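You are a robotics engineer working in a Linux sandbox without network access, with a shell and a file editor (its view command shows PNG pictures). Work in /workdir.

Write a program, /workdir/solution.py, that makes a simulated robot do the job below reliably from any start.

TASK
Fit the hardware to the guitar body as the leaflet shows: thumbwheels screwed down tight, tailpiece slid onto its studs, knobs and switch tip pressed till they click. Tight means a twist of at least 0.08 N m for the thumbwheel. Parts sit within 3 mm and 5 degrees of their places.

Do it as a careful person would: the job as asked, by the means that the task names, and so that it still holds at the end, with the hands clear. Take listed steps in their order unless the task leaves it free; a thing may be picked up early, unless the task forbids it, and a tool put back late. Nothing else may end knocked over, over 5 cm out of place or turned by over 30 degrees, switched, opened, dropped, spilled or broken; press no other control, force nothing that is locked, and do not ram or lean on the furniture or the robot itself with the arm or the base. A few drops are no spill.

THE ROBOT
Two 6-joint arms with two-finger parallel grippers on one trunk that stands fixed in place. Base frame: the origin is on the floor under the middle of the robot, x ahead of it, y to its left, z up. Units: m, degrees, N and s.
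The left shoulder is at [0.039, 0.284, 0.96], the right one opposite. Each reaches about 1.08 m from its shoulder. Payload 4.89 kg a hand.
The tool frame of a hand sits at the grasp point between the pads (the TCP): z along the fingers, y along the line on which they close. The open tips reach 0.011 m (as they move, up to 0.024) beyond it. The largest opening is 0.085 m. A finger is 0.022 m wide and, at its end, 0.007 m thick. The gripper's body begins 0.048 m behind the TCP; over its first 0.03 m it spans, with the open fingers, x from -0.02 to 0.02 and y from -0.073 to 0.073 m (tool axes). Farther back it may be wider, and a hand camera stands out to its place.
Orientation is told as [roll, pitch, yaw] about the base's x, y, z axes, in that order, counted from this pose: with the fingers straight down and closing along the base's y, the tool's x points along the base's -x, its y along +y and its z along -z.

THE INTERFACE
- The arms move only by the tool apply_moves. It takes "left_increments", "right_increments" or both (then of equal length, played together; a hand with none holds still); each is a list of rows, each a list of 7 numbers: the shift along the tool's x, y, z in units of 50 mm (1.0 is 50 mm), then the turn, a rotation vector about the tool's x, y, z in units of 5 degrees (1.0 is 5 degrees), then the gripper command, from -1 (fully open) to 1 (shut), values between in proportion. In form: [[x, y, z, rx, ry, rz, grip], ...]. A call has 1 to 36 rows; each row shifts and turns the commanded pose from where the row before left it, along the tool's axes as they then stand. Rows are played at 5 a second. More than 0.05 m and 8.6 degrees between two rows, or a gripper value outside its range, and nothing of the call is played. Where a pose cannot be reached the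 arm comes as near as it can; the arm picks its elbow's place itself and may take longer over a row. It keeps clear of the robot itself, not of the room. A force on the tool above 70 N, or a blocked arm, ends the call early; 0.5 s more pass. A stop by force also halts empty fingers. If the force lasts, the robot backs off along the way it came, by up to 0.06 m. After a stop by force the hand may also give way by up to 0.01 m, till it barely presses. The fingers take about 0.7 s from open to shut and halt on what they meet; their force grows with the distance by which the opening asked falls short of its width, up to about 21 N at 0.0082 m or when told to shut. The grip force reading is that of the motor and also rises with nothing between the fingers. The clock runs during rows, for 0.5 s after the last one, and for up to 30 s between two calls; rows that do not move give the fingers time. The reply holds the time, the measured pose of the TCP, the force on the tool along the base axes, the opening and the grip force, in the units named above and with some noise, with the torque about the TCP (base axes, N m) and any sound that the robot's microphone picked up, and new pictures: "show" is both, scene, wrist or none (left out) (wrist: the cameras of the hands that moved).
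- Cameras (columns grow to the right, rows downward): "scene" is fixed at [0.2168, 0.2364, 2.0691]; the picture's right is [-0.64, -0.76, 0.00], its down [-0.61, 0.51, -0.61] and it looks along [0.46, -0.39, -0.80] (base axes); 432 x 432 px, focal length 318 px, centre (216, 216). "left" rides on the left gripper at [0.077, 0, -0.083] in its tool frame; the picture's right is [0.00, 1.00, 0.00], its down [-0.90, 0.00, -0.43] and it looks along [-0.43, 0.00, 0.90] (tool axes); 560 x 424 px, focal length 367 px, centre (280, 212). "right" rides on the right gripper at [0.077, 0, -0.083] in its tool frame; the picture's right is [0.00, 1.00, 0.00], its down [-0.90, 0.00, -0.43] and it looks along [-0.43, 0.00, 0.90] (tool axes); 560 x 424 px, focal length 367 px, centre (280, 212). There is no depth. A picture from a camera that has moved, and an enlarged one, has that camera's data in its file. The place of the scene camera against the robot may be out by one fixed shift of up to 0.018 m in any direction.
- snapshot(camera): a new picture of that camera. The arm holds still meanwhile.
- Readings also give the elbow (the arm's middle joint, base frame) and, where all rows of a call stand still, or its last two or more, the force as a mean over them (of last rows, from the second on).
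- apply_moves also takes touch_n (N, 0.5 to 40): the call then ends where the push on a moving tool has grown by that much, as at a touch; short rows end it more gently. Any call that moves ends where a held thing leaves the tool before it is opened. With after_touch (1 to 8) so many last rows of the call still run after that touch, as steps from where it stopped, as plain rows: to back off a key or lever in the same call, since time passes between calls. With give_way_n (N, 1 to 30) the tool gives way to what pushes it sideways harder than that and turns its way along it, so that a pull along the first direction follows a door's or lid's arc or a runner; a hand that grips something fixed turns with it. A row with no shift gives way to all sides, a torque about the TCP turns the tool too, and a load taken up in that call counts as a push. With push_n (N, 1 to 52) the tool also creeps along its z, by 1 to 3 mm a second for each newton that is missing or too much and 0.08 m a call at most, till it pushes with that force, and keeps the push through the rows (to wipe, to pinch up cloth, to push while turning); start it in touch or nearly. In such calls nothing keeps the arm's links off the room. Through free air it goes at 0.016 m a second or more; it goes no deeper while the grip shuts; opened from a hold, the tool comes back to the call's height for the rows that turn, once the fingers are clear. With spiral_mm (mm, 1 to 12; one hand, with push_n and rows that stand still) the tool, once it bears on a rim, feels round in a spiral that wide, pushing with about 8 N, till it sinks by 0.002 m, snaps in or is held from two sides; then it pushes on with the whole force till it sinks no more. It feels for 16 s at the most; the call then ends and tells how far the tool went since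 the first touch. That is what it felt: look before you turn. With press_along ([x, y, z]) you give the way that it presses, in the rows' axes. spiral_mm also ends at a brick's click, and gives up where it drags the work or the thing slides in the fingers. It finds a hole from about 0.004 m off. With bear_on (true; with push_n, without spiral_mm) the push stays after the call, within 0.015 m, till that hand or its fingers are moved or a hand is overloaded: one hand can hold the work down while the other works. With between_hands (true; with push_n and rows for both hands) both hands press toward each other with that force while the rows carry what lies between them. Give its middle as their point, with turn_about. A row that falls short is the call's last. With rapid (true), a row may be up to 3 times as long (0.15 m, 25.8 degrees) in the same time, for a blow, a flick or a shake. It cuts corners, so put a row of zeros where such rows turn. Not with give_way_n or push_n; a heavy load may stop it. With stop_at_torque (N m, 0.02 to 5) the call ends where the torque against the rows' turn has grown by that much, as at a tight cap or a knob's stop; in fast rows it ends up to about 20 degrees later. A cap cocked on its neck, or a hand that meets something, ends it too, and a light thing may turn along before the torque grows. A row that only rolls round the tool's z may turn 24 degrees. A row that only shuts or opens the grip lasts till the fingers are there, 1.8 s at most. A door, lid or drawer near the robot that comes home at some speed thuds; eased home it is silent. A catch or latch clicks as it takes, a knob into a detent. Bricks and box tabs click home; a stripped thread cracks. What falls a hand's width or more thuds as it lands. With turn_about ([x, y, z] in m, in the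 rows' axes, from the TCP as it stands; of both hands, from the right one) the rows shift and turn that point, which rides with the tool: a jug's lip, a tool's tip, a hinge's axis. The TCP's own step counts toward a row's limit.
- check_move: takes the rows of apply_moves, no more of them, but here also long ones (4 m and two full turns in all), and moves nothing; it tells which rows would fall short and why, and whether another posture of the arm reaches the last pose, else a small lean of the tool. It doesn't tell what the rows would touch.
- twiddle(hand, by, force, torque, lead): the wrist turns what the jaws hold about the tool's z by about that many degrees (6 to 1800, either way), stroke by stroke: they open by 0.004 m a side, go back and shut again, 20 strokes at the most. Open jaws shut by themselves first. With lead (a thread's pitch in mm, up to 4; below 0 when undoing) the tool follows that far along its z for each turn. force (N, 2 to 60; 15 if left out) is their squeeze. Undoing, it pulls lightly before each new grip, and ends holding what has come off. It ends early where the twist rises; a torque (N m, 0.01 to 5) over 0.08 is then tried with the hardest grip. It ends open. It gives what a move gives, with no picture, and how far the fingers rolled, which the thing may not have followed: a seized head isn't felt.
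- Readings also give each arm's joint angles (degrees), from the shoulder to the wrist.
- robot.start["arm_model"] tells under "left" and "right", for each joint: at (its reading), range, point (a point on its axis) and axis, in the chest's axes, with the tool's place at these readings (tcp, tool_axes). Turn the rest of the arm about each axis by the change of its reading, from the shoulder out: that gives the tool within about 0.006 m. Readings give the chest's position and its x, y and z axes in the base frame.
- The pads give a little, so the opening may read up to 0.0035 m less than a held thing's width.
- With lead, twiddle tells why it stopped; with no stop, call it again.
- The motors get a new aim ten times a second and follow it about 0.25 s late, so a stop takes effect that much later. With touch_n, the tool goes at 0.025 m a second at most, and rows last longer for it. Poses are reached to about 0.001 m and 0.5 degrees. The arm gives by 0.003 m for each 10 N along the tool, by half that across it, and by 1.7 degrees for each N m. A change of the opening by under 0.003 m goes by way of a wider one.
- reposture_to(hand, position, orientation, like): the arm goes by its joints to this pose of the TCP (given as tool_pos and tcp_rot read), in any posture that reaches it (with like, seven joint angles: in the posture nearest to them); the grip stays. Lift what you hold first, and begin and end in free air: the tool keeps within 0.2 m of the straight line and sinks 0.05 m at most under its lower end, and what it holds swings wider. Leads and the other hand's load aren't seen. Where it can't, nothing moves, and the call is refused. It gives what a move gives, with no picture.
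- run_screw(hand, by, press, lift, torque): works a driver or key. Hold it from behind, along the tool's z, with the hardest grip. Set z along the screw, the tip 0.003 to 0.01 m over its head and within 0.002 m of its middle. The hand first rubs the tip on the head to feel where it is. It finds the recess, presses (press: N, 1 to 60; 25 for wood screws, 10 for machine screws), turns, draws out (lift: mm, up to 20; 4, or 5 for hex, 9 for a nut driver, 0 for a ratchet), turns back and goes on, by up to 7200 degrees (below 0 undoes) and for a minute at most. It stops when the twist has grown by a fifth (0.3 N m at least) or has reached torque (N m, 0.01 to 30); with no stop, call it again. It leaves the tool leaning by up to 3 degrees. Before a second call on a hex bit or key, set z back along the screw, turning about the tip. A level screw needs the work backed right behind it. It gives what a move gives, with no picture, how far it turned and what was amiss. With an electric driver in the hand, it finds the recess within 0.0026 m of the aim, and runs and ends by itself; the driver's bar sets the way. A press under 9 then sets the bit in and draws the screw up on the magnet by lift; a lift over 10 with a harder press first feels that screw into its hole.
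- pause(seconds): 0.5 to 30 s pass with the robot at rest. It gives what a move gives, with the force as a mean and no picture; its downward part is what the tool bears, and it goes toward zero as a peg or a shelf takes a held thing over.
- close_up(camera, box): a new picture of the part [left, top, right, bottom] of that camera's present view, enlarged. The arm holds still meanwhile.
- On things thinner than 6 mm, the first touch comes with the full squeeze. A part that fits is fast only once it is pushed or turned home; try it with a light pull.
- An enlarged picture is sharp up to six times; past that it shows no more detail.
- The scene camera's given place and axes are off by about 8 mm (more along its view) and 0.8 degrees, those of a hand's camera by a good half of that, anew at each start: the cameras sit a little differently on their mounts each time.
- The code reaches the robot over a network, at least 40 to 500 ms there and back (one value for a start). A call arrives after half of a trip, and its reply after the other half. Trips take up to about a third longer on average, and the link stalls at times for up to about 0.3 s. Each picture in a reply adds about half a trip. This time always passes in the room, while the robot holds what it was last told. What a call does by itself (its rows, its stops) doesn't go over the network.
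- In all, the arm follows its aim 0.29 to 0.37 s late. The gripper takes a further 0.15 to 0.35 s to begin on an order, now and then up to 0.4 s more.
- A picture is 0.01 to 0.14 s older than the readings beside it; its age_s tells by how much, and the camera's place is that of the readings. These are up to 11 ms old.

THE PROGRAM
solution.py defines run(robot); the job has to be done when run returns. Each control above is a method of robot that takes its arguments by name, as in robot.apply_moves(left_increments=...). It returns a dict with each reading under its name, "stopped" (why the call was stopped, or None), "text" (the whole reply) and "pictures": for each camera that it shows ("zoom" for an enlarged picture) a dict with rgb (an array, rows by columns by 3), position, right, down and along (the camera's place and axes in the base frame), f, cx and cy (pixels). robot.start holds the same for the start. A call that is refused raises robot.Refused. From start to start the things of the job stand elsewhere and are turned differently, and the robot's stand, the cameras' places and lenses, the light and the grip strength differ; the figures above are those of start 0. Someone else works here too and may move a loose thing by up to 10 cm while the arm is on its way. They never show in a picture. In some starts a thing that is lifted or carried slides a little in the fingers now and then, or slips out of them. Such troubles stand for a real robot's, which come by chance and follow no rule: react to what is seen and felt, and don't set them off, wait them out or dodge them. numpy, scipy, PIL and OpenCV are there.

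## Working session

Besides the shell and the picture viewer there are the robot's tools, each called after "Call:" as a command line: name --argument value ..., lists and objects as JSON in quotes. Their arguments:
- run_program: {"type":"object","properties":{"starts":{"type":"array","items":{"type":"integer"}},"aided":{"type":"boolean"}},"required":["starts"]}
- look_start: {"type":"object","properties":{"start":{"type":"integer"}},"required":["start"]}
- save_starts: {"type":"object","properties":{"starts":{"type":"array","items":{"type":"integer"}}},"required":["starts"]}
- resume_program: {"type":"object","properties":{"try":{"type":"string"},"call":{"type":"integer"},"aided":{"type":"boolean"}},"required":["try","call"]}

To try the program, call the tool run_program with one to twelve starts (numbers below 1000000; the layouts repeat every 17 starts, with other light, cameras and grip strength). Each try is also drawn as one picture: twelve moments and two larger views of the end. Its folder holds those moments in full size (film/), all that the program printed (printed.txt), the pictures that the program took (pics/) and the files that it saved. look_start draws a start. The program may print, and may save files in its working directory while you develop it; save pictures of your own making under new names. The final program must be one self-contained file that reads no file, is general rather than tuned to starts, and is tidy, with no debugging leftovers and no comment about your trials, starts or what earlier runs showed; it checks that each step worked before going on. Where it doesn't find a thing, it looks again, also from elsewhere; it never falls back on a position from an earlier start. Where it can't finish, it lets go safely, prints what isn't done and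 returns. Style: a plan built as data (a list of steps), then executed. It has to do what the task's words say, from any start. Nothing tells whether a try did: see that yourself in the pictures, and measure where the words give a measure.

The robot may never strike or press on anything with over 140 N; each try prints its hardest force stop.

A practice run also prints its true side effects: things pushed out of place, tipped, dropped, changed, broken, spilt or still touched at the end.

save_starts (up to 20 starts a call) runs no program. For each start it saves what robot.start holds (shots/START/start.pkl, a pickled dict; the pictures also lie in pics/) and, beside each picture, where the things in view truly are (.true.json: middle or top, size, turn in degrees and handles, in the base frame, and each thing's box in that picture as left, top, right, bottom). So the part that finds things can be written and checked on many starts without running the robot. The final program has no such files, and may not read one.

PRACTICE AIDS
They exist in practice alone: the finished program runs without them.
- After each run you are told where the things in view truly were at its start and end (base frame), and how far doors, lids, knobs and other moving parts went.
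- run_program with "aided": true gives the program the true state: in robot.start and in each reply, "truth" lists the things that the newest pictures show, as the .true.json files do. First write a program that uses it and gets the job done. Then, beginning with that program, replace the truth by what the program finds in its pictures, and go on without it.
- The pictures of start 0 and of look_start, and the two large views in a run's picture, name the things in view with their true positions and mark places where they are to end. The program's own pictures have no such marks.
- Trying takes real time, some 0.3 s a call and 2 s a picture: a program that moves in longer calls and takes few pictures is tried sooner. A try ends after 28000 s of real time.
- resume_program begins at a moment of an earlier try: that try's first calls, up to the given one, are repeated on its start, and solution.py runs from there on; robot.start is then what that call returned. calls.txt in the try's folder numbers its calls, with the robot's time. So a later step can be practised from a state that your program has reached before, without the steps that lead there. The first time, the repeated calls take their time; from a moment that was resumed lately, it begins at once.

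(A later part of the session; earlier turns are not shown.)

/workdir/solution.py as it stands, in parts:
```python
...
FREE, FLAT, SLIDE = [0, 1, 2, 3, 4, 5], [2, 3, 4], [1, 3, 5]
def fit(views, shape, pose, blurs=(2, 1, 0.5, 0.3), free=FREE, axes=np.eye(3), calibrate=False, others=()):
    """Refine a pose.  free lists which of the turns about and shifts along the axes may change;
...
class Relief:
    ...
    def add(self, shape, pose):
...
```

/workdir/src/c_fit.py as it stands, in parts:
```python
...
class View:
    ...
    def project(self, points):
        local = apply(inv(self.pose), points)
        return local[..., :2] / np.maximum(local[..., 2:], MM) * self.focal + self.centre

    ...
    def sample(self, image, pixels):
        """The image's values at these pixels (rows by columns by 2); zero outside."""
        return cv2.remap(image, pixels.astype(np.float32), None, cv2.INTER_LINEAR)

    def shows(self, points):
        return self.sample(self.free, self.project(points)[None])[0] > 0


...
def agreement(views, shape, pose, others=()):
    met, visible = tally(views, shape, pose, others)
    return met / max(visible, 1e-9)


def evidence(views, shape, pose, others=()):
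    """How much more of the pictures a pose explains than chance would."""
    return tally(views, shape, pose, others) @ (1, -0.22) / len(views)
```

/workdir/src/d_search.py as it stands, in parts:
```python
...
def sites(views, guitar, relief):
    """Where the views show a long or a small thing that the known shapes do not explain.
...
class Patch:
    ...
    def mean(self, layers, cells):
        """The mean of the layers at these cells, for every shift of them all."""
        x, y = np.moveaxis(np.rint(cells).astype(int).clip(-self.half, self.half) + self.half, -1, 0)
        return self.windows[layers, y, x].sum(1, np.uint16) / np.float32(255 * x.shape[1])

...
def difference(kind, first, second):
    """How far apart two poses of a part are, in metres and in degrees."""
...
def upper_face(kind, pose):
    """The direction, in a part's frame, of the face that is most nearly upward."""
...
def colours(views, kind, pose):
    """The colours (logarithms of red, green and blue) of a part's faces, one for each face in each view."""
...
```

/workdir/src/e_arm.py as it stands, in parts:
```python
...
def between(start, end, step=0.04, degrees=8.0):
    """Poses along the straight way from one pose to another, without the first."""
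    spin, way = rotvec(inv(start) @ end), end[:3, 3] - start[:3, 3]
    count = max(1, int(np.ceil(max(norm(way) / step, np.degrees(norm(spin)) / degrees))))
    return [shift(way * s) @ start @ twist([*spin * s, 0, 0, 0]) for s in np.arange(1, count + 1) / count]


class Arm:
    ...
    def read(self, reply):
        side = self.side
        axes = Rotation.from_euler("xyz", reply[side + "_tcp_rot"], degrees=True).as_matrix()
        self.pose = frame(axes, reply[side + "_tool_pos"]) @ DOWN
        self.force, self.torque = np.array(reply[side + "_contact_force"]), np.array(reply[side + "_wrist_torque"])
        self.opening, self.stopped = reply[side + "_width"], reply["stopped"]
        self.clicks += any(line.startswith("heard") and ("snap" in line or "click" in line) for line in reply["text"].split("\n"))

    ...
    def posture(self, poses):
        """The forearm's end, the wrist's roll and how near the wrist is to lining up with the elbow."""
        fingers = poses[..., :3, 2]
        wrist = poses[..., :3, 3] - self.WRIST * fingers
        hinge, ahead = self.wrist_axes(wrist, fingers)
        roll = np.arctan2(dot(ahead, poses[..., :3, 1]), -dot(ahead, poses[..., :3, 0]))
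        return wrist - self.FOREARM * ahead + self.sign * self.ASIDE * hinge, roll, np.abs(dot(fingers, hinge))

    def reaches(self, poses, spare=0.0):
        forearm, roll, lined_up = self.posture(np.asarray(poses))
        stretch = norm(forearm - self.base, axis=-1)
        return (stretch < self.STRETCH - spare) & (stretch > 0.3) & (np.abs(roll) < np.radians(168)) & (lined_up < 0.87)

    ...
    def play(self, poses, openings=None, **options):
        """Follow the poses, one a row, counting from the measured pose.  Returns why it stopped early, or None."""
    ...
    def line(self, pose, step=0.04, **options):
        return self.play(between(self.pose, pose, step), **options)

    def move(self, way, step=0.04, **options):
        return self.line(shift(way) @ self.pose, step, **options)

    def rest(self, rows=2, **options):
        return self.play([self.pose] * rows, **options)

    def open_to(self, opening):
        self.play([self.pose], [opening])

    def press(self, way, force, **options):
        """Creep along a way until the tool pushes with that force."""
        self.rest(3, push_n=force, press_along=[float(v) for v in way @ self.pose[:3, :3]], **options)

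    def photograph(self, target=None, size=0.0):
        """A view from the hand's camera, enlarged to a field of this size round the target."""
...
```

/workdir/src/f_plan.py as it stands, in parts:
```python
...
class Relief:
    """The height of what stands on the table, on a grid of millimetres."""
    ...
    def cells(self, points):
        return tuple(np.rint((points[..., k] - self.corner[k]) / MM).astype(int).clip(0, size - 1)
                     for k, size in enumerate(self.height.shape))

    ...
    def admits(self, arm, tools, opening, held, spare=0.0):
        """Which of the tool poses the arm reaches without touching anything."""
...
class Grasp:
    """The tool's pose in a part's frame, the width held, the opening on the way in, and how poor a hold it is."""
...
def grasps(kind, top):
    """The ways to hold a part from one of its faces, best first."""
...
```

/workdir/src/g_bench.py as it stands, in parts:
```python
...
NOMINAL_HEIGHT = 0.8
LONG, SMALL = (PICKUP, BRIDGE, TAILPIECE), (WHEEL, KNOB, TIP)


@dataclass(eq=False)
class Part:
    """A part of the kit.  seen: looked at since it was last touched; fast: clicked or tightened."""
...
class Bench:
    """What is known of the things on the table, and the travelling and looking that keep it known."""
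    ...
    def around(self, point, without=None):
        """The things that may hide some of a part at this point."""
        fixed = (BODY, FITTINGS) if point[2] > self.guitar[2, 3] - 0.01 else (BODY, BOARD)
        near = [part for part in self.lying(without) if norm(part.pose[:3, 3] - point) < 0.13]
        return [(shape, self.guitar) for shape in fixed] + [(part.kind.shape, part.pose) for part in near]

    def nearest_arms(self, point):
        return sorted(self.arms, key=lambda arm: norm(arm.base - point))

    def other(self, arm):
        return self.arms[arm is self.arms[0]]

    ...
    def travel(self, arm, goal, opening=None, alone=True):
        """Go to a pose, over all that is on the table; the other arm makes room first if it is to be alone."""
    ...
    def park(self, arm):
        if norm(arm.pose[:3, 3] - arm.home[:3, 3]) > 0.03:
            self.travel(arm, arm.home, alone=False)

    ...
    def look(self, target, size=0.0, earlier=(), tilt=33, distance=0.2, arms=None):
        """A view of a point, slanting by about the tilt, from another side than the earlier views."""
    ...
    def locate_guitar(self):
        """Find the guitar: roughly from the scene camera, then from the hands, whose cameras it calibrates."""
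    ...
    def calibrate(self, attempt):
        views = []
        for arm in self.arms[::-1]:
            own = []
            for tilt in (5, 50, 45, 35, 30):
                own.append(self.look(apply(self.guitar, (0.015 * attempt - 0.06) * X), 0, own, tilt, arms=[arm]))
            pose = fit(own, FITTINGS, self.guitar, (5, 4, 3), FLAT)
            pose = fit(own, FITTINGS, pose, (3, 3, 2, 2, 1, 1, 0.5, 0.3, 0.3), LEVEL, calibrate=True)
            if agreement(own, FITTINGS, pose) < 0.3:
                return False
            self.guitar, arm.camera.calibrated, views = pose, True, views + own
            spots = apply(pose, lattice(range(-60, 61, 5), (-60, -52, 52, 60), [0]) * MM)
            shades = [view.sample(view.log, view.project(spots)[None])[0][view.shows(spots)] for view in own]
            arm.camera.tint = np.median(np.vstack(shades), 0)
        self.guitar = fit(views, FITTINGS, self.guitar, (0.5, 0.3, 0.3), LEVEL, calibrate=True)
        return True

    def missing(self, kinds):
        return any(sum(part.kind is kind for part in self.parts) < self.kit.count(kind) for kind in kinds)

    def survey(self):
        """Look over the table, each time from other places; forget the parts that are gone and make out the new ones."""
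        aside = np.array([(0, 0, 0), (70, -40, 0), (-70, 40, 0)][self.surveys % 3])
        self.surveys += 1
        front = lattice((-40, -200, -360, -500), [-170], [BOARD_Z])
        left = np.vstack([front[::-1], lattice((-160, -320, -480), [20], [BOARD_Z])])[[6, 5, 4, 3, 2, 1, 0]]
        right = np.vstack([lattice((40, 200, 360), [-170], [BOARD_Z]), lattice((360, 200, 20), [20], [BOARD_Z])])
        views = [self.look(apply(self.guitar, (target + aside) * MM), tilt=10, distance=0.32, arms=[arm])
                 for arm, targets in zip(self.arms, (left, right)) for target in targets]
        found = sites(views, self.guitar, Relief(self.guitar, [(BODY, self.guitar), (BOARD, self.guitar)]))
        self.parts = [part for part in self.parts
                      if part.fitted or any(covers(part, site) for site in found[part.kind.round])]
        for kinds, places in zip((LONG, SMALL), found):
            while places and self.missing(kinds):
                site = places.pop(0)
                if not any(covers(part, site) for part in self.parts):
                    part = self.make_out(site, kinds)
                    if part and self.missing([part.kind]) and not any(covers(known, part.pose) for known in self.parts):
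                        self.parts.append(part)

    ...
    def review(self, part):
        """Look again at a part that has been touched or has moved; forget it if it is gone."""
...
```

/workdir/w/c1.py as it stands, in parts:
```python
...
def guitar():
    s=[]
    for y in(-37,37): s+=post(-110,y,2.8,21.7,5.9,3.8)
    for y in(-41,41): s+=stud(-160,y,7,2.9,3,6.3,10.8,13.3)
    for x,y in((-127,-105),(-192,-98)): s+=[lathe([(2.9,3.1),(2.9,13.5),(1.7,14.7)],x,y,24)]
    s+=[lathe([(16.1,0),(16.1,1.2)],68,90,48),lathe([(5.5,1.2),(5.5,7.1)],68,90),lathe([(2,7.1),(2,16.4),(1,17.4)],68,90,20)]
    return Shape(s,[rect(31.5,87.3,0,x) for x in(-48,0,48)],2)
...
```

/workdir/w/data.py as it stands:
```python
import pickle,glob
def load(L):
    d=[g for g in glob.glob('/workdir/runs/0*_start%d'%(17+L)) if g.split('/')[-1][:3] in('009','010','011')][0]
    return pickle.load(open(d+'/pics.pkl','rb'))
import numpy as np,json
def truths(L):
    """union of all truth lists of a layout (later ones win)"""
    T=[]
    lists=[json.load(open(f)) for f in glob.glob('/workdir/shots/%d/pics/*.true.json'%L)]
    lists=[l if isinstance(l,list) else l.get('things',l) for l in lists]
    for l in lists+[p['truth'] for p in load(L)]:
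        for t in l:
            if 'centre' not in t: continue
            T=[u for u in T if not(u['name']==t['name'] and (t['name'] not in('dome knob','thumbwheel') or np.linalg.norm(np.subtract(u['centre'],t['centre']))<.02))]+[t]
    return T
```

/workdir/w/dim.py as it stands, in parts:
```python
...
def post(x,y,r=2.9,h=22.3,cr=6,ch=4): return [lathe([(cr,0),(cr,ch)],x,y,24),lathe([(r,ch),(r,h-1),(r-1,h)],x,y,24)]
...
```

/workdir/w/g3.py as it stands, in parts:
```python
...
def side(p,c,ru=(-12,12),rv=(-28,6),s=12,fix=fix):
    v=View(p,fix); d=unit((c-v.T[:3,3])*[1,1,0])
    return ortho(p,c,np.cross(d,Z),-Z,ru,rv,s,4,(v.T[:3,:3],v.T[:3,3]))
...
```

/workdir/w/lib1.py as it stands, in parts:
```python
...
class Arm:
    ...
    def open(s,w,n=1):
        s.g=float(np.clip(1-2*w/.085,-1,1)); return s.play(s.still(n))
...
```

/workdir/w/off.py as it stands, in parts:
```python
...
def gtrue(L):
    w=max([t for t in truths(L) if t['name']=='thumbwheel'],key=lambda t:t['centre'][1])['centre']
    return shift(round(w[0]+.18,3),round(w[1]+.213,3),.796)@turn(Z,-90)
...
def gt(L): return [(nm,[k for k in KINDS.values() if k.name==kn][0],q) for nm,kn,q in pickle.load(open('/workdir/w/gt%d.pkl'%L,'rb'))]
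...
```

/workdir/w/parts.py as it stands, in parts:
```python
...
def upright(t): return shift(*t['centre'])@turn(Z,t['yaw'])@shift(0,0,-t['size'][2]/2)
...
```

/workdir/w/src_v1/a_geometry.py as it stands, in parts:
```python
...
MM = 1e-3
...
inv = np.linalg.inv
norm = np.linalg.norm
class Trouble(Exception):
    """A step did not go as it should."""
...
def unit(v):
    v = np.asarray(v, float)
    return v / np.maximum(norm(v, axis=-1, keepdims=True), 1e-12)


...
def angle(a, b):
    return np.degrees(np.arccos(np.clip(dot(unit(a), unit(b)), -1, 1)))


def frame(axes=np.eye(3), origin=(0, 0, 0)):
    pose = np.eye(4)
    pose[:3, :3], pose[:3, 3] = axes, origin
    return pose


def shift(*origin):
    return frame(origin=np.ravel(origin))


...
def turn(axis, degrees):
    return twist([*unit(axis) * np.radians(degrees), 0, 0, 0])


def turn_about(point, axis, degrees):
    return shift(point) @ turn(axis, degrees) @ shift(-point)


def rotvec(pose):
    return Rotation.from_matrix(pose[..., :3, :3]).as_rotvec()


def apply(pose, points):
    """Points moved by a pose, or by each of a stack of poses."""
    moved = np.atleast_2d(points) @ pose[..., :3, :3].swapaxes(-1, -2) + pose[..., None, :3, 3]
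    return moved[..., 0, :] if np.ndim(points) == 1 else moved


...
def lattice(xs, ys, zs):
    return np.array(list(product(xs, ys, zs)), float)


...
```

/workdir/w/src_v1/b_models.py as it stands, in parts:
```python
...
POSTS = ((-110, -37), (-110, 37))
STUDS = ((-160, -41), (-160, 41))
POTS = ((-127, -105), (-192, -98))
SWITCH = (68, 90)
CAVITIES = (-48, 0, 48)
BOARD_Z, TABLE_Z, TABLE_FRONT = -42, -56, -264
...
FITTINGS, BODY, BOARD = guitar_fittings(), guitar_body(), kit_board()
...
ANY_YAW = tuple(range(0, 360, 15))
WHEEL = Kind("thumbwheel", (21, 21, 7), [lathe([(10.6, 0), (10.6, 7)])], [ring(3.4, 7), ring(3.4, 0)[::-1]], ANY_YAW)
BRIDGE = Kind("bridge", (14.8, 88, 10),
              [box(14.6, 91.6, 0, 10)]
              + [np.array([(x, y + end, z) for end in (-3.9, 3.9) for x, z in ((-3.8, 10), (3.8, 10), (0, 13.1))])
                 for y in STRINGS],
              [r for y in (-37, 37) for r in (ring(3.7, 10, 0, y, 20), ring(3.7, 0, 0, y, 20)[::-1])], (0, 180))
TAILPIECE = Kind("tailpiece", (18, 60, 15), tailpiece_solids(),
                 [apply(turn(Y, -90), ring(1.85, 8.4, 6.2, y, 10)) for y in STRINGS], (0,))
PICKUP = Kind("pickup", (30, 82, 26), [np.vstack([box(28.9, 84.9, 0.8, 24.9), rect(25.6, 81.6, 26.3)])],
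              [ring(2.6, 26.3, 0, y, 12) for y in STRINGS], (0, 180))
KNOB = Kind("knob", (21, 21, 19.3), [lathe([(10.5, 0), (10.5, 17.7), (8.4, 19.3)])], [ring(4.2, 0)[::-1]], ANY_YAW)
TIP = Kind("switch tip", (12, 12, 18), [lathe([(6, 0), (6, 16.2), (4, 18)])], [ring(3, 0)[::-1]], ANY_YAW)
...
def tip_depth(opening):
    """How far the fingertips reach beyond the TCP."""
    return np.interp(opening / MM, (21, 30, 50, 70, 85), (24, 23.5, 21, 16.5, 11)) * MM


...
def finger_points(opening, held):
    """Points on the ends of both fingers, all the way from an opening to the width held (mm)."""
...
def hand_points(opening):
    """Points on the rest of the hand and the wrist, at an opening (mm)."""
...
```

```bash
cd /workdir; python - <<'EOF'
p='src/g_bench.py'; s=open(p).read()
a=s.index("            spots = apply(pose, lattice(range(-60"); b=s.index("        self.guitar = fit(views, FITTINGS, self.guitar, (0.5")
s=s[:a]+s[b:]
a=s.index("    def survey(self):"); b=s.index("        found = sites(views")
s=s[:a]+'''    def overviews(self, aside):
        """Views from above of all the table round the guitar.  The board in them tells each camera's tint."""
        views, board = [], apply(self.guitar, lattice(range(-430, 330, 5), (-200, -185, -170), [BOARD_Z]) * MM)
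        for arm, targets in zip(self.arms, OVERVIEWS):
            own = [self.look(apply(self.guitar, np.add([x, y, BOARD_Z], aside) * MM), tilt=10, distance=0.32, arms=[arm])
                   for x, y in targets]
            shades = [view.sample(view.log, view.project(board)[None])[0][view.shows(board)] for view in own]
            arm.camera.tint, views = np.median(np.vstack(shades), 0), views + own
        return views

    def survey(self):
        """Look over the table, each time from other places; forget the parts that are gone and make out the new ones."""
        views = self.overviews([(0, 0, 0), (70, -40, 0), (-70, 40, 0)][self.surveys % 3])
        self.surveys += 1
'''+s[b:]
s=s.replace('''LONG, SMALL = (PICKUP, BRIDGE, TAILPIECE), (WHEEL, KNOB, TIP)
''','''LONG, SMALL = (PICKUP, BRIDGE, TAILPIECE), (WHEEL, KNOB, TIP)
OVERVIEWS = ([(-160, 20), (-320, 20), (-480, 20), (-440, -170), (-260, -170), (-80, -170)],
             [(-20, -170), (150, -170), (320, -170), (360, 20), (200, 20), (20, 20)])
''')
open(p,'w').write(s)
EOF
cat > src/h_handling.py <<'EOF'


# ---------------------------------------------------------------- handling

HOVER = 0.035
ON_BOARD = np.array([shift(0, 0, height) for height in (0, HOVER)])


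@dataclass
class Load:
    """A held part, its pose in the tool's frame, and the same as the hand's camera first made it out."""
    part: Part
    grasp: Grasp
    place: np.ndarray
    sighted: np.ndarray


def way_in(tool):
    """The poses, first to last, by which the open fingers come down on either side of a part."""
    upward = unit(Z - tool[2, 1] * tool[:3, 1])
    return np.array([shift(upward * height) @ tool for height in (HOVER, 0.014, 0)])


def holds(bench, part, relief):
    """The arms and grasps that can take a part where it lies, best first."""
    arms = bench.nearest_arms(part.pose[:3, 3])
    for grasp in grasps(part.kind, upper_face(part.kind, part.pose)):
        way = way_in(part.pose @ grasp.tool)
        for arm in arms:
            if relief.admits(arm, way, grasp.opening, grasp.width).all():
                yield arm, grasp


def deliverable(relief, arm, grasp, goals, stations):
    """The first few goals to which the arm can bring a part so held, by the stations (shifts from the goal)."""
    goals = goals[arm.reaches(goals @ grasp.tool, 0.004)]
    for station in stations:
        goals = goals[relief.admits(arm, station @ goals @ grasp.tool, grasp.width + 0.007, grasp.width, 0.004)]
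    return goals


def resting(kind, face):
    """The pose of a part that lies on the plane z = 0 with that face up."""
    pose = turn(Y if face[2] else np.cross(face, Z), angle(face, Z))
    return shift(-apply(pose, kind.shape.corners)[:, 2].min() * Z) @ pose


def free_spots(bench, kind, relief):
    """Poses on the board where a part can be set down with room all round, the handiest first."""
    spots = lattice(range(-420, 321, 20), range(-185, 121, 15), [BOARD_Z]) * MM
    spots = spots[np.argsort(norm(spots - (0.0, -0.18, 0), axis=1))]
    spots = np.array([bench.guitar @ shift(spot) for spot in spots])[:, None] @ [turn(Z, yaw) for yaw in range(0, 360, 30)]
    room = lattice(np.linspace(-1, 1, 7), np.linspace(-1, 1, 13), [0]) * (0.034, kind.radius + 0.018, 0)
    under = np.array([np.abs(relief.tight[relief.cells(apply(group, room))] - group[0, 2, 3]).max(1) for group in spots])
    level = under < 2 * MM
    chosen = []
    for group, good in zip(spots, level):
        if good.any() and all(norm(group[0, :3, 3] - earlier[0, :3, 3]) > 0.05 for earlier in chosen):
            chosen.append(group[good])
    if not chosen:
        raise Trouble(f"there is no room to set the {kind.name} down")
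    return np.vstack(chosen[:10])


def sight_load(arm, kind, place):
    """A held part's pose in the tool's frame as the hand's camera makes it out, and how well that agrees."""
    view = arm.photograph(apply(arm.pose, place[:3, 3]), 2 * kind.radius + 0.03)
    slips = [shift(x * X + z * Z) @ turn_about(place[:3, 3], Y, pitch)
             for x, z, pitch in product((0, -5 * MM, 5 * MM), (0, 5 * MM), (0, -12, 12))]
    poses = [fit([view], kind.shape, arm.pose @ slip @ place, (2, 1, 0.5, 0.3), SLIDE, arm.pose[:3, :3]) for slip in slips]
    weights = np.array([evidence([view], kind.shape, pose) for pose in poses])
    pose = poses[weights.argmax() if weights.max() > 1.25 * weights[0] else 0]
    return inv(arm.pose) @ pose, agreement([view], kind.shape, pose)


def grip(arm, part, grasp):
    """Shut the fingers on a part and make sure that it is between them."""
    arm.open_to(0)
    arm.rest(1)
    if abs(arm.opening - grasp.width) > 2.5 * MM:
        arm.open_to(grasp.opening)
        raise Trouble(f"the fingers missed the {part.kind.name}")
    place = inv(arm.pose) @ part.pose
    place[1, 3] = 0
    arm.load = Load(part, grasp, place, sight_load(arm, part.kind, place)[0])


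def check_load(arm):
    """Make sure that the part is still held, and allow for any slide in the fingers."""
    load = arm.load
    if arm.opening < load.grasp.width - 4 * MM:
        raise Trouble(f"the {load.part.kind.name} slipped out")
    sighted, match = sight_load(arm, load.part.kind, load.place)
    if match < 0.25:
        raise Trouble(f"the {load.part.kind.name} is not held as it was")
    if np.any(np.greater(difference(load.part.kind, sighted, load.sighted), (1.5 * MM, 3))):
        load.place, load.sighted = sighted @ inv(load.sighted) @ load.place, sighted


def pick_up(bench, arm, part, grasp):
    """Take a part, after a last look at whether it is still there."""
    kind, (hover, near, tool) = part.kind, way_in(part.pose @ grasp.tool)
    bench.travel(arm, hover, grasp.opening)
    part.seen = False
    views, others = [arm.photograph(part.pose[:3, 3], 2 * kind.radius + 0.03)], bench.around(part.pose[:3, 3], part)
    pose = fit(views, kind.shape, part.pose, free=FLAT, others=others)
    if agreement(views, kind.shape, pose, others) < 0.27 or np.any(np.greater(difference(kind, pose, part.pose), (2.5 * MM, 5))):
        raise Trouble(f"the {kind.name} has moved")
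    arm.line(near)
    arm.line(tool, touch_n=4)
    if norm(arm.pose[:3, 3] - tool[:3, 3]) > 2.5 * MM:
        arm.line(hover)
        raise Trouble(f"the fingers met something at the {kind.name}")
    grip(arm, part, grasp)
    part.fast = False
    arm.move(0.025 * Z, 0.013)


def carry(bench, arm, goal, alone=True):
    """Bring the held part to a pose."""
    bench.travel(arm, goal @ inv(arm.load.place), alone=alone)
    check_load(arm)
    tool = goal @ inv(arm.load.place)
    if not arm.reaches(tool, -0.005):
        raise Trouble(f"the {arm.load.part.kind.name} has turned in the fingers")
    arm.line(tool)


def short_of(arm, goal):
    """How far the held part still is from a goal, as a vector."""
    return goal[:3, 3] - (arm.pose @ arm.load.place)[:3, 3]


def descend(arm, goal, force):
    """Lower the held part toward a goal until it touches.  Returns how far above the goal it is."""
    arm.line(shift(-4 * MM * Z) @ goal @ inv(arm.load.place), touch_n=force)
    return -short_of(arm, goal)[2]


def open_hand(arm):
    """Leave the held part where it is."""
    load, arm.load = arm.load, None
    load.part.pose, load.part.seen = arm.pose @ load.place, False
    arm.open_to(load.grasp.width + 0.007)


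def release(arm):
    open_hand(arm)
    arm.move(HOVER * Z, 0.02)


def set_down(bench, arm, goal):
    part = arm.load.part
    carry(bench, arm, shift(0.025 * Z) @ goal)
    if descend(arm, goal, 3) > 5 * MM:
        raise Trouble(f"something is in the way of the {part.kind.name}")
    release(arm)
    part.staged = True


def next_faces(kind, face, grasp):
    """The faces, a quarter turn or less from the upper one, that bring a part nearer to upright."""
    if face[2] > -0.5:
        return [Z]
    across = np.cross(Z, grasp.tool[:3, 1]).round(9) if kind.round else X
    return [across, -across]


def restage(bench, part):
    """Set a part down on a free spot with one hand, turned toward upright."""
    kind, relief = part.kind, bench.relief(part)
    face, spots = upper_face(kind, part.pose), free_spots(bench, kind, relief)
    for arm, grasp in holds(bench, part, relief):
        for new in next_faces(kind, face, grasp):
            goals = deliverable(relief, arm, grasp, spots @ resting(kind, new), ON_BOARD)
            if len(goals):
                pick_up(bench, arm, part, grasp)
                return set_down(bench, arm, goals[0])
    raise Trouble(f"the {kind.name} cannot be gripped")


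def hand_cloud(grasp, backed=(0,)):
    """Points on a hand, in the frame of the part that it holds, also where it has backed off by so much."""
    opening, width = round(grasp.opening / MM), round(grasp.width / MM)
    points = np.vstack([finger_points(opening, width), hand_points(opening)])
    return np.vstack([apply(grasp.tool, points - back * Z) for back in backed])


def hand_over_plans(bench, part):
    """Ways to give a long part a quarter turn by passing it, held near its two ends, from hand to hand."""
    kind, relief = part.kind, bench.relief(part)
    face, spots = upper_face(kind, part.pose), free_spots(bench, kind, relief)

    def end(grasp):
        return apply(grasp.tool, (tip_depth(grasp.width) - 5 * MM) * Z)[1]

    @lru_cache(None)
    def takings(giver, new):
        given, taken = unit([0, giver.sign, 1]), unit([0, -giver.sign, 1])
        meeting = frame(np.c_[given, taken, np.cross(given, taken)] @ [face, new, np.cross(face, new)], (0.62, 0, 0.95))
        taker, found = bench.other(giver), []
        for grasp in grasps(kind, np.array(new)):
            if len(found) < 40 and abs(end(grasp)) > 0.016 and taker.reaches(meeting @ grasp.tool):
                found += [(grasp, goal) for goal in deliverable(relief, taker, grasp, spots @ resting(kind, np.array(new)), ON_BOARD)[:1]]
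        return meeting, found

    for giver, first in holds(bench, part, relief):
        for new in next_faces(kind, face, first) if abs(end(first)) > 0.016 else ():
            meeting, found = takings(giver, tuple(new))
            if giver.reaches(meeting @ first.tool):
                hand = cKDTree(hand_cloud(first, (0, 0.02, 0.04)))
                for second, goal in found:
                    if end(first) * end(second) < 0 and hand.query(hand_cloud(second, (0, 0.02, 0.04)))[0].min() > 0.014:
                        yield giver, first, meeting, second, goal


def hand_over(bench, part):
    plan = next(hand_over_plans(bench, part), None)
    if not plan:
        raise Trouble(f"the {part.kind.name} cannot be turned over")
    giver, first, meeting, second, goal = plan
    taker = bench.other(giver)
    pick_up(bench, giver, part, first)
    carry(bench, giver, meeting)
    part.pose = giver.pose @ giver.load.place
    tool = part.pose @ second.tool
    bench.travel(taker, tool @ shift(-0.08 * Z), second.opening, alone=False)
    taker.line(tool @ shift(-0.02 * Z))
    taker.line(tool, touch_n=4)
    try:
        if norm(taker.pose[:3, 3] - tool[:3, 3]) > 3 * MM:
            raise Trouble(f"the {taker.side} hand did not get to the {part.kind.name}")
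        grip(taker, part, second)
    except Trouble:
        taker.line(tool @ shift(-0.08 * Z))
        raise
    open_hand(giver)
    giver.line(giver.pose @ shift(-0.08 * Z), 0.02)
    set_down(bench, taker, goal)


def fingertip_to(bench, part, point, way):
    """Bring a shut fingertip to just before a point of a part, ready to push it along a way."""
    relief, yaws = bench.relief(part), ANY_YAW if way[2] else np.degrees(np.arctan2(way[1], way[0])) + np.array([90, 270])
    for lean, arm in product((0, 12, -12, 24, -24, 36, -36, 45, -45), bench.nearest_arms(point)):
        corner = np.array([6 * MM * np.sign(lean), 0, tip_depth(0) - 5 * MM])
        centre = point - way * (0.013 if way[2] else 0.018)
        tools = np.array([shift(centre) @ turn(Z, yaw) @ turn(Y, 180 - lean) @ shift(-corner) for yaw in yaws])
        for station in (HOVER * Z, 0 * Z, 0.012 * way):
            tools = tools[relief.admits(arm, shift(station) @ tools, 0, 0, 0.004)]
        if len(tools):
            tool = tools[np.abs(arm.posture(tools)[1] - arm.posture(arm.pose)[1]).argmin()]
            bench.travel(arm, shift(HOVER * Z) @ tool, 0)
            if arm.line(tool, touch_n=4):
                raise Trouble(f"the fingertip met something at the {part.kind.name}")
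            return arm
    raise Trouble(f"the {part.kind.name} is out of a fingertip's reach")


def let_go(bench):
    """Free the hands: what they still hold is set down on the board, or failing that on whatever is below."""
    for arm in bench.arms:
        if not arm.load:
            continue
        part = arm.load.part
        if arm.opening < arm.load.grasp.width - 4 * MM:
            arm.load = None
            bench.parts.remove(part)
            continue
        try:
            relief, held = bench.relief(), Grasp(inv(arm.load.place), arm.opening, arm.opening, 0)
            spots = free_spots(bench, part.kind, relief)
            faces = (Z, upper_face(part.kind, arm.pose @ arm.load.place))
            goals = deliverable(relief, arm, held, np.vstack([spots @ resting(part.kind, face) for face in faces]), ON_BOARD)
            if not len(goals):
                goals = spots @ resting(part.kind, Z)
            bench.travel(arm, shift(HOVER * Z) @ goals[0] @ held.tool)
        except Trouble as trouble:
            print(trouble)
        arm.move((bench.guitar[2, 3] + TABLE_Z * MM - arm.pose[2, 3]) * Z, touch_n=3)
        release(arm)
EOF
cat > src/i_job.py <<'EOF'


# --------------------------------------------------------------------- job

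BEHIND = 0.022
TIGHT = 0.13


def lower_into(bench, arm, seat, step):
    """Lower the held part onto its post or into its cavity, feeling for the way if it lands on the rim."""
    part, clicks, goal = arm.load.part, arm.clicks, shift(step.thread * MM * Z) @ seat
    carry(bench, arm, shift(0.028 * Z) @ goal)
    arm.line(shift(0.018 * Z) @ goal @ inv(arm.load.place))
    height = descend(arm, goal, 3)
    if height > 5 * MM:
        arm.press(-Z, 9, spiral_mm=5)
        height = -short_of(arm, goal)[2]
    if height > 0.5 * MM and not step.thread:
        height = descend(arm, goal, 8)
    if height > 6 * MM:
        arm.move(0.02 * Z)
        raise Trouble(f"the {step.name} did not go in")
    part.fast = arm.clicks > clicks
    release(arm)


def slide_onto(bench, arm, seat, step):
    """Feel for the guitar's top behind the studs, and slide the held tailpiece onto them just above it."""
    ahead = bench.guitar[:3, 0]
    start = shift(-BEHIND * ahead) @ seat
    carry(bench, arm, shift(0.025 * Z) @ start)
    arm.line(shift(0.008 * Z) @ start @ inv(arm.load.place))
    if descend(arm, shift(-2 * MM * Z) @ start, 3) > 4 * MM:
        raise Trouble(f"something is in the way of the {step.name}")
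    goal = shift((2 * MM - short_of(arm, seat)[2]) * Z) @ seat @ inv(arm.load.place)
    arm.line(shift((7 * MM - BEHIND) * ahead) @ goal)
    for force in (5, 9):
        arm.line(shift(2 * MM * ahead) @ goal, touch_n=force)
    if short_of(arm, seat) @ ahead > 3 * MM:
        arm.line(shift(-BEHIND * ahead) @ goal)
        raise Trouble(f"the {step.name} did not slide on")
    release(arm)


def push(bench, part, point, way, force):
    arm = fingertip_to(bench, part, point, way)
    part.seen, start, clicks = False, arm.pose, arm.clicks
    arm.move(0.022 * way, touch_n=force)
    part.fast = part.fast or arm.clicks > clicks
    arm.line(start)
    arm.move(HOVER * Z)


def press_home(bench, part, seat, step):
    """Press a part down with a fingertip."""
    push(bench, part, apply(part.pose, part.kind.half * Z), -Z, 18)
    part.pose = seat


def push_home(bench, part, seat, step):
    """Push the tailpiece toward the neck with a fingertip."""
    push(bench, part, apply(part.pose, part.kind.half * (-1, 0, 0.3)), bench.guitar[:3, 0], 8)
    part.pose = seat


def longest_stroke(bench, part, seat):
    """The arm and the tool's poses for the longest clockwise turn of a wheel about its post."""
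    relief, plans = bench.relief(part), []
    turns = np.array([turn_about(seat[:3, 3], Z, -yaw) for yaw in range(0, 720, 8)])
    for arm, grasp in product(bench.arms, grasps(WHEEL, Z)):
        if grasp.tool[0, 1] > 0.999 and grasp.opening < grasp.width + 0.01:
            tools = turns @ seat @ grasp.tool
            good = relief.admits(arm, tools, grasp.width + 0.01, grasp.width, 0.008)
            ends = np.flatnonzero(np.diff(np.r_[0, good, 0])).reshape(-1, 2)
            plans += [(grasp.cost + 30 / min(last - first, 24), arm, tools[first:last][:24]) for first, last in ends]
    if not plans:
        raise Trouble("the thumbwheel is out of reach")
    return min(plans, key=lambda plan: plan[0])[1:]


def screw_down(bench, part, seat, step):
    """Turn a wheel down its post, stroke by stroke, until a fresh grip meets the twist of a tight one at once."""
    arm, stroke = longest_stroke(bench, part, seat)
    opening, turned, stops = 2 * part.kind.half[0] + 0.01, 0, 0
    bench.travel(arm, shift(HOVER * Z) @ stroke[0], opening)
    part.seen = False
    arm.line(shift(0.014 * Z) @ stroke[0])
    arm.line(stroke[0], touch_n=4)
    if norm(arm.pose[:3, 3] - stroke[0][:3, 3]) > 2.5 * MM:
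        raise Trouble(f"the fingers met something at the {step.name}")
    while stops < 2 and turned < 360 * (step.thread + 2):
        arm.open_to(0)
        start = arm.pose
        stopped = arm.play(between(start, stroke[3], degrees=2) if stops else stroke[1:], stop_at_torque=TIGHT)
        done = np.degrees(norm(rotvec(inv(start) @ arm.pose)))
        turned, stops = turned + done, stops + 1 if stopped and (not stops or done < 12) else 0
        back = list(stroke[:round(done / 8) + 1][::-1]) if stops < 2 else []
        arm.play([arm.pose, *back], [opening] * (len(back) + 1))
    arm.move(HOVER * Z, 0.02)
    part.pose, part.fast = seat, stops == 2


@dataclass
class Step:
    """A part and its seat (mm in the guitar's frame, z being that of its underside); how it is
    put there, and how it is driven home.  thread: the length to be screwed; fastens: it must click or be tight."""
    name: str
    kind: Kind
    seat: tuple
    put: callable = lower_into
    drive: callable = press_home
    fastens: bool = False
    thread: float = 0.0
    colour: str = None


PLAN = [
    Step("near thumbwheel", WHEEL, (*POSTS[0], 4), drive=screw_down, fastens=True, thread=6.5),
    Step("far thumbwheel", WHEEL, (*POSTS[1], 4), drive=screw_down, fastens=True, thread=6.5),
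    Step("bridge", BRIDGE, (POSTS[0][0], 0, 11)),
    Step("tailpiece", TAILPIECE, (STUDS[0][0], 0, 1.5), slide_onto, push_home),
    Step("silver pickup", PICKUP, (CAVITIES[0], 0, -14), colour="silver"),
    Step("black pickup", PICKUP, (CAVITIES[1], 0, -14), colour="black"),
    Step("cream pickup", PICKUP, (CAVITIES[2], 0, -14), colour="cream"),
    Step("switch tip", TIP, (*SWITCH, 7), fastens=True),
    Step("first knob", KNOB, (*POTS[0], 3.2), fastens=True),
    Step("second knob", KNOB, (*POTS[1], 3.2), fastens=True),
]


def likeness(colour, part):
    """How much a pickup looks like one of that colour, as against the others."""
    brightness, warmth = part.colours.mean(1), part.colours[:, 0] - part.colours[:, 2]
    return {"black": -5 * brightness.mean(), "silver": 0,
            "cream": 4 * np.median(warmth) + 0.5 * brightness.mean() - brightness.std()}[colour]


def choose_part(bench, steps, seat):
    """The loose part for the first of the remaining steps; the table is searched if it is not known."""
    step = steps[0]
    if bench.missing([step.kind]):
        bench.survey()
    loose = [part for part in bench.parts if part.kind is step.kind and not part.fitted]
    if not loose or step.colour and bench.missing([step.kind]):
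        raise Trouble(f"a {step.kind.name} was not found")
    if not step.colour:
        return min(loose, key=lambda part: norm(part.pose[:3, 3] - seat[:3, 3]) - 0.02 * part.staged)
    wanted = [later.colour for later in steps if later.colour]
    return max(permutations(loose), key=lambda parts: sum(map(likeness, wanted, parts)))[0]


def direct_route(bench, part, seat, step):
    """An arm, a grasp and a turn of the seat by which a part can go straight there, or None."""
    relief, stations = bench.relief(part), list(ON_BOARD)
    seats = np.array([seat @ turn(Z, yaw) for yaw in part.kind.yaws])
    stations[0] = shift(step.thread * MM * Z)
    if step.put is slide_onto:
        stations += [shift(-BEHIND * bench.guitar[:3, 0] + height * Z) for height in (-2 * MM, HOVER)]
    for arm, grasp in holds(bench, part, relief):
        if grasp.cost > 3.6 and not part.staged:
            break
        goals = deliverable(relief, arm, grasp, seats, stations)
        if len(goals):
            rolls = arm.posture(goals @ grasp.tool)[1]
            return arm, grasp, goals[np.abs(rolls - arm.posture(part.pose @ grasp.tool)[1] / 2).argmin()]
    return None


def advance(bench, steps):
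    """Do the next thing that the first of the remaining steps needs.  Returns whether that step is done."""
    step = steps[0]
    seat = bench.guitar @ shift(np.multiply(step.seat, MM) + step.kind.half * Z)
    part = choose_part(bench, steps, seat)
    if not part.seen:
        bench.review(part)
    offset, turned = apply(inv(seat), part.pose[:3, 3]), difference(part.kind, part.pose, seat)[1]
    face = upper_face(part.kind, part.pose)
    if norm(offset[:2]) < 2.2 * MM and abs(offset[2]) < 1.6 * MM and turned < 4 and (part.fast or not step.fastens):
        part.fitted = True
    elif norm(offset[:2]) < 4 * MM and offset[2] < (step.thread + 6) * MM and turned < 12:
        step.drive(bench, part, seat, step)
    elif face[2] > 0.5 and (route := direct_route(bench, part, seat, step)):
        arm, grasp, goal = route
        pick_up(bench, arm, part, grasp)
        step.put(bench, arm, goal, step)
    elif part.kind.round or face[2] > 0.5 or face[1]:
        restage(bench, part)
    else:
        hand_over(bench, part)
    return part.fitted


def carry_out(bench, steps):
    """Work at the first of the remaining steps until it is seen to be done.  Returns whether it is."""
    for _ in range(12):
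        try:
            if advance(bench, steps):
                return True
        except (Trouble, bench.robot.Refused) as trouble:
            print(f"{steps[0].name}: {trouble}")
            let_go(bench)
    return False


def run(robot):
    bench, steps = Bench(robot, [step.kind for step in PLAN]), list(PLAN)
    try:
        bench.locate_guitar()
        while steps and carry_out(bench, steps):
            steps.pop(0)
        for arm in bench.arms:
            bench.park(arm)
    except (Trouble, robot.Refused) as trouble:
        print(trouble)
    print("Not done: " + ", ".join(step.name for step in steps) if steps else "All the hardware is fitted.")
EOF
cat > w/p1.py <<'EOF'
from off import *
st=pickle.load(open('/workdir/shots/0/start.pkl','rb'))
class Rb: start=st; Refused=KeyError
def gd(G): return 'c%.1f lean%.0f op%.0f off%.0f'%(G.cost,min(angle(G.tool[:3,2],a) for a in(X,-X,Z,-Z)),(G.opening-G.width)*500,apply(G.tool,.02*Z)[1]*1e3)
class Done(Exception): pass
log=[]
def pick_up(bench,arm,part,grasp): log.append(arm.side[0]+' '+gd(grasp)); arm.load=Load(part,grasp,inv(grasp.tool),None)
def set_down(bench,arm,goal): p=arm.load.part; p.pose=goal; p.staged=True; arm.load=None; log.append('stage%s'%(apply(inv(bench.guitar),goal[:3,3])[:2]*1e3).round())
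def mk(L):
    g=gtrue(L); B=Bench(Rb,[s.kind for s in PLAN]); B.guitar=g; R=Relief(g,[(BODY,g),(BOARD,g)]); B.names={}
    for nm,k,p in gt(L):
        up=p[:3,:3]@upper_face(k,p)
        if angle(up,Z)<5: p=turn_about(p[:3,3],np.cross(up,Z),angle(up,Z))@p
        gap=R.gap(apply(p,k.shape.points),R.inner)
        if abs(gap)<.003: p=shift(-gap*Z)@p
        P=Part(k,p,None); B.parts.append(P); B.names[P]=nm
    return B
if __name__=='__main__':
  for L in map(int,sys.argv[1:]):
    B=mk(L); t=time.time(); out=[]
    for step in PLAN:
        seat=B.guitar@shift(np.multiply(step.seat,MM)+step.kind.half*Z); log.clear()
        part=min([p for p in B.parts if p.kind is step.kind and not p.fitted and (not step.colour or step.colour in B.names[p])],key=lambda p:norm(p.pose[:3,3]-seat[:3,3]))
        try:
            for i in range(5):
                face=upper_face(part.kind,part.pose)
                if face[2]>.5 and (r:=direct_route(B,part,seat,step)): log.append(r[0].side[0]+' '+gd(r[1])); break
                elif part.kind.round or face[2]>.5: restage(B,part)
                else:
                    pl=next(hand_over_plans(B,part),None)
                    if not pl: raise Trouble('no handover')
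                    log.append('HO %s %s > %s'%(pl[0].side[0],gd(pl[1]),gd(pl[3]))); part.pose=pl[4]; part.staged=True
            else: log.append('LOOP')
        except Trouble as e: log.append('!!! %s'%e)
        part.pose=seat; part.fitted=True
        if step.thread: a,s=longest_stroke(B,part,seat); out.append('stroke %s %d lean %.0f'%(a.side[0],len(s)*8-8,angle(s[0][:3,2],-Z)))
        if len(log)>1 or '!' in log[0] or float(log[0].split()[1][1:])>3: out.append('\n   '+step.name+': '+' | '.join(log))
    print(L,B.guitar[:2,3],'%.0fs'%(time.time()-t),' '.join(out),flush=True)
EOF
cd w; (python p1.py 0 1 2 3 4 5 6 7 8 > o1.txt 2>&1 &  python p1.py 9 10 11 12 13 14 15 16 > o2.txt 2>&1; wait); cat o1.txt o2.txt
```

```text
0 [0.94 0.01] 26s stroke l 184 lean 0 stroke l 96 lean 24 
   bridge: !!! the bridge cannot be gripped 
   tailpiece: !!! the tailpiece cannot be gripped 
   second knob: !!! the knob cannot be gripped
1 [ 0.89 -0.09] 3s stroke l 184 lean 0 stroke l 104 lean 24 
   tailpiece: HO r c1.7 lean0 op7 off-20 > c2.0 lean16 op7 off18 | l c0.9 lean8 op7 off1
2 [0.89 0.01] 4s stroke l 184 lean 0 stroke l 144 lean 16 
   tailpiece: !!! the tailpiece cannot be gripped
Traceback (most recent call last):
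  File "/workdir/w/p1.py", line 28, in <module>
    elif part.kind.round or face[2]>.5: restage(B,part)
                                        ~~~~~~~^^^^^^^^
  File "/workdir/src/h_handling.py", line 177, in restage
    pick_up(bench, arm, part, grasp)
    ~~~~~~~^^^^^^^^^^^^^^^^^^^^^^^^^
  File "/workdir/src/h_handling.py", line 103, in pick_up
    bench.travel(arm, hover, grasp.opening)
    ~~~~~~~~~~~~^^^^^^^^^^^^^^^^^^^^^^^^^^^
  File "/workdir/src/g_bench.py", line 55, in travel
    self.park(self.other(arm))
    ~~~~~~~~~^^^^^^^^^^^^^^^^^
  File "/workdir/src/g_bench.py", line 75, in park
    self.travel(arm, arm.home, alone=False)
    ~~~~~~~~~~~^^^^^^^^^^^^^^^^^^^^^^^^^^^^
  File "/workdir/src/g_bench.py", line 69, in travel
    stopped = arm.play(poses, [arm.asked] * len(rise) + [opening] * (len(poses) - len(rise)))
  File "/workdir/src/e_arm.py", line 86, in play
    self.read(self.robot.apply_moves(**{self.side + "_increments": rows[first:first + 36]}, **options))
              ^^^^^^^^^^^^^^^^^^^^^^
AttributeError: type object 'Rb' has no attribute 'apply_moves'
Traceback (most recent call last):
  File "/workdir/w/p1.py", line 28, in <module>
    elif part.kind.round or face[2]>.5: restage(B,part)
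                                        ~~~~~~~^^^^^^^^
  File "/workdir/src/h_handling.py", line 177, in restage
    pick_up(bench, arm, part, grasp)
    ~~~~~~~^^^^^^^^^^^^^^^^^^^^^^^^^
  File "/workdir/src/h_handling.py", line 103, in pick_up
    bench.travel(arm, hover, grasp.opening)
    ~~~~~~~~~~~~^^^^^^^^^^^^^^^^^^^^^^^^^^^
  File "/workdir/src/g_bench.py", line 55, in travel
    self.park(self.other(arm))
    ~~~~~~~~~^^^^^^^^^^^^^^^^^
  File "/workdir/src/g_bench.py", line 75, in park
    self.travel(arm, arm.home, alone=False)
    ~~~~~~~~~~~^^^^^^^^^^^^^^^^^^^^^^^^^^^^
  File "/workdir/src/g_bench.py", line 69, in travel
    stopped = arm.play(poses, [arm.asked] * len(rise) + [opening] * (len(poses) - len(rise)))
  File "/workdir/src/e_arm.py", line 86, in play
    self.read(self.robot.apply_moves(**{self.side + "_increments": rows[first:first + 36]}, **options))
              ^^^^^^^^^^^^^^^^^^^^^^
AttributeError: type object 'Rb' has no attribute 'apply_moves'
```

```bash
cd /workdir/w; sed -i 's/^def mk(L):/import off; off.pick_up=pick_up; off.set_down=set_down\ndef mk(L):/' p1.py; sed -i "s/except Trouble as e: log.append('!!! %s'%e)/except Trouble as e: log.append('!!! %s %s %s'%(e,show(inv(B.guitar)@part.pose),rp(part.pose)))/" p1.py; (python p1.py 0 1 2 3 4 5 6 7 8 > o1.txt 2>&1 &  python p1.py 9 10 11 12 13 14 15 16 > o2.txt 2>&1; wait); cat o1.txt o2.txt
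```

```text
0 [0.94 0.01] 20s stroke l 184 lean 0 stroke l 96 lean 24 
   bridge: !!! the bridge cannot be gripped [295.1  49.9 -34.2] r[-31.1  13.2 130.9] r  27 p -0 
   tailpiece: !!! the tailpiece cannot be gripped [ 317.  -232.9  -48.5] r[ 0.   0.  85.8] r  -0 p  0 
   second knob: !!! the knob cannot be gripped [ 376.6 -143.5  -46.3] r[  -4.2 -180.    -0. ] r-180 p  0
1 [ 0.89 -0.09] 4s stroke l 184 lean 0 stroke l 104 lean 24 
   tailpiece: HO r c1.7 lean0 op7 off-20 > c2.0 lean16 op7 off18 | l c0.9 lean8 op7 off1
2 [0.89 0.01] 6s stroke l 184 lean 0 stroke l 144 lean 16 
   tailpiece: !!! the tailpiece cannot be gripped [257.8  95.6 -34.5] r[ 0.   0.  97.2] r  -0 p  0
3 [0.83 0.01] 4s stroke l 184 lean 0 stroke l 184 lean 0 
   tailpiece: HO r c1.7 lean0 op7 off-20 > c2.0 lean16 op7 off18 | HO l c1.7 lean0 op7 off-20 > c2.0 lean16 op7 off18 | l c0.7 lean0 op7 off0 
   second knob: r c1.8 lean24 op7 off0 | stage[260. -80.] | r c1.1 lean8 op7 off-1
4 [ 0.89 -0.09] 3s stroke l 184 lean 0 stroke l 104 lean 24 
   tailpiece: HO r c2.5 lean0 op3 off20 > c2.0 lean16 op7 off-18 | l c0.8 lean8 op7 off1
5 [0.83 0.06] 2s stroke l 184 lean 0 stroke l 184 lean 0 
   tailpiece: HO r c1.9 lean8 op7 off-19 > c1.8 lean8 op7 off19 | l c0.7 lean0 op7 off0
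6 [0.83 0.01] 2s stroke l 184 lean 0 stroke l 184 lean 0 
   bridge: r c3.4 lean8 op3 off27
7 [0.83 0.01] 3s stroke l 184 lean 0 stroke l 184 lean 0 
   switch tip: r c3.7 lean32 op7 off-0 | stage[ -40. -155.] | r c1.3 lean16 op7 off2
8 [ 0.83 -0.04] 1s stroke l 184 lean 0 stroke l 184 lean 0
9 [ 0.83 -0.09] 4s stroke l 184 lean 0 stroke l 136 lean 8 
   second knob: r c2.3 lean24 op7 off0 | stage[260. -80.] | r c1.0 lean0 op7 off-0
10 [ 0.89 -0.09] 3s stroke l 184 lean 0 stroke l 104 lean 24
11 [ 0.89 -0.09] 5s stroke l 184 lean 0 stroke l 104 lean 24 
   bridge: !!! the bridge cannot be gripped [219.8  21.4 -33.9] r[-24.3  24.6  86.7] r  31 p -0
12 [0.83 0.01] 3s stroke l 184 lean 0 stroke l 184 lean 0 
   silver pickup: HO l c1.7 lean0 op7 off20 > c2.0 lean16 op7 off-18 | l c0.8 lean0 op7 off-0
13 [ 0.83 -0.04] 2s stroke l 184 lean 0 stroke l 184 lean 0
14 [ 0.89 -0.04] 4s stroke l 184 lean 0 stroke l 112 lean 16 
   tailpiece: HO r c1.7 lean0 op7 off-20 > c2.0 lean16 op7 off18 | l c0.7 lean0 op7 off0
15 [ 0.89 -0.14] 9s stroke r 184 lean 0 stroke r 112 lean 24 
   bridge: !!! the bridge cannot be gripped [258.2  54.  -34.3] r[  0.6 -25.6   3. ] r -26 p -0 
   cream pickup: l c3.5 lean45 op7 off-3
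16 [0.89 0.01] 4s stroke l 184 lean 0 stroke l 144 lean 16 
   tailpiece: r c3.4 lean45 op7 off-3 
   silver pickup: HO l c1.7 lean0 op7 off20 > c2.0 lean16 op7 off-18 | l c0.9 lean8 op7 off-1
```

```bash
cd /workdir/w; cat > p2.py <<'EOF'
from p1 import *
B=mk(0); part=[p for p in B.parts if p.kind is KNOB and p.pose[2,2]<0][0]; R=B.relief(part); spots=free_spots(B,KNOB,R)
print(len(spots),np.unique((apply(inv(B.guitar),spots[:,:3,3])[:,:2]*1e3).round(),axis=0).tolist())
n=0;seen=set()
for arm,G in holds(B,part,R):
    lean=angle(G.tool[:3,2],Z)
    if lean>38:
        for new in next_faces(KNOB,-Z,G):
            T=spots@resting(KNOB,new)@G.tool
            l2=angle(T[0,:3,2],-Z)
            key=(round(lean),round(l2),round(G.cost,1),round(T[0,2,0],1))
            if l2<55 and key not in seen:
                seen.add(key)
                w=round(G.width*1e3)
                print(key,arm.reaches(T).sum(),R.gap(apply(T,hand_points(w+7)),R.loose).max().round(4),R.gap(apply(T,finger_points(w+7,w)),R.tight).max().round(4))
    if len(seen)>14: break
print(len(seen))
EOF
python p2.py
```

```text
64 [[-280.0, -140.0], [-240.0, -170.0], [-60.0, -170.0], [0.0, -170.0], [60.0, -170.0], [120.0, -170.0], [200.0, -65.0], [200.0, 40.0], [240.0, -140.0], [260.0, -80.0]]
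(40, 50, np.float64(2.7), np.float64(0.8)) 26 0.0153 -0.0027
(40, 50, np.float64(2.7), np.float64(-0.8)) 35 0.0149 -0.0027
(40, 50, np.float64(3.1), np.float64(0.8)) 26 0.0151 -0.0028
(40, 50, np.float64(3.1), np.float64(-0.8)) 35 0.0148 -0.0028
(45, 45, np.float64(3.2), np.float64(-0.7)) 34 0.0178 -0.0029
(45, 45, np.float64(3.2), np.float64(0.7)) 27 0.0178 -0.0029
(40, 50, np.float64(3.3), np.float64(0.8)) 26 0.015 -0.0029
(40, 50, np.float64(3.3), np.float64(-0.8)) 35 0.0146 -0.003
(45, 45, np.float64(3.5), np.float64(0.7)) 27 0.0178 -0.0028
(45, 45, np.float64(3.5), np.float64(-0.7)) 34 0.0178 -0.0028
(40, 50, np.float64(3.7), np.float64(0.8)) 26 0.0151 -0.0028
(40, 50, np.float64(3.7), np.float64(-0.8)) 35 0.0148 -0.0028
(45, 45, np.float64(3.7), np.float64(0.7)) 27 0.0178 -0.0028
(45, 45, np.float64(3.7), np.float64(-0.7)) 34 0.0178 -0.0028
(50, 40, np.float64(3.7), np.float64(0.6)) 31 0.0201 -0.0033
15
```

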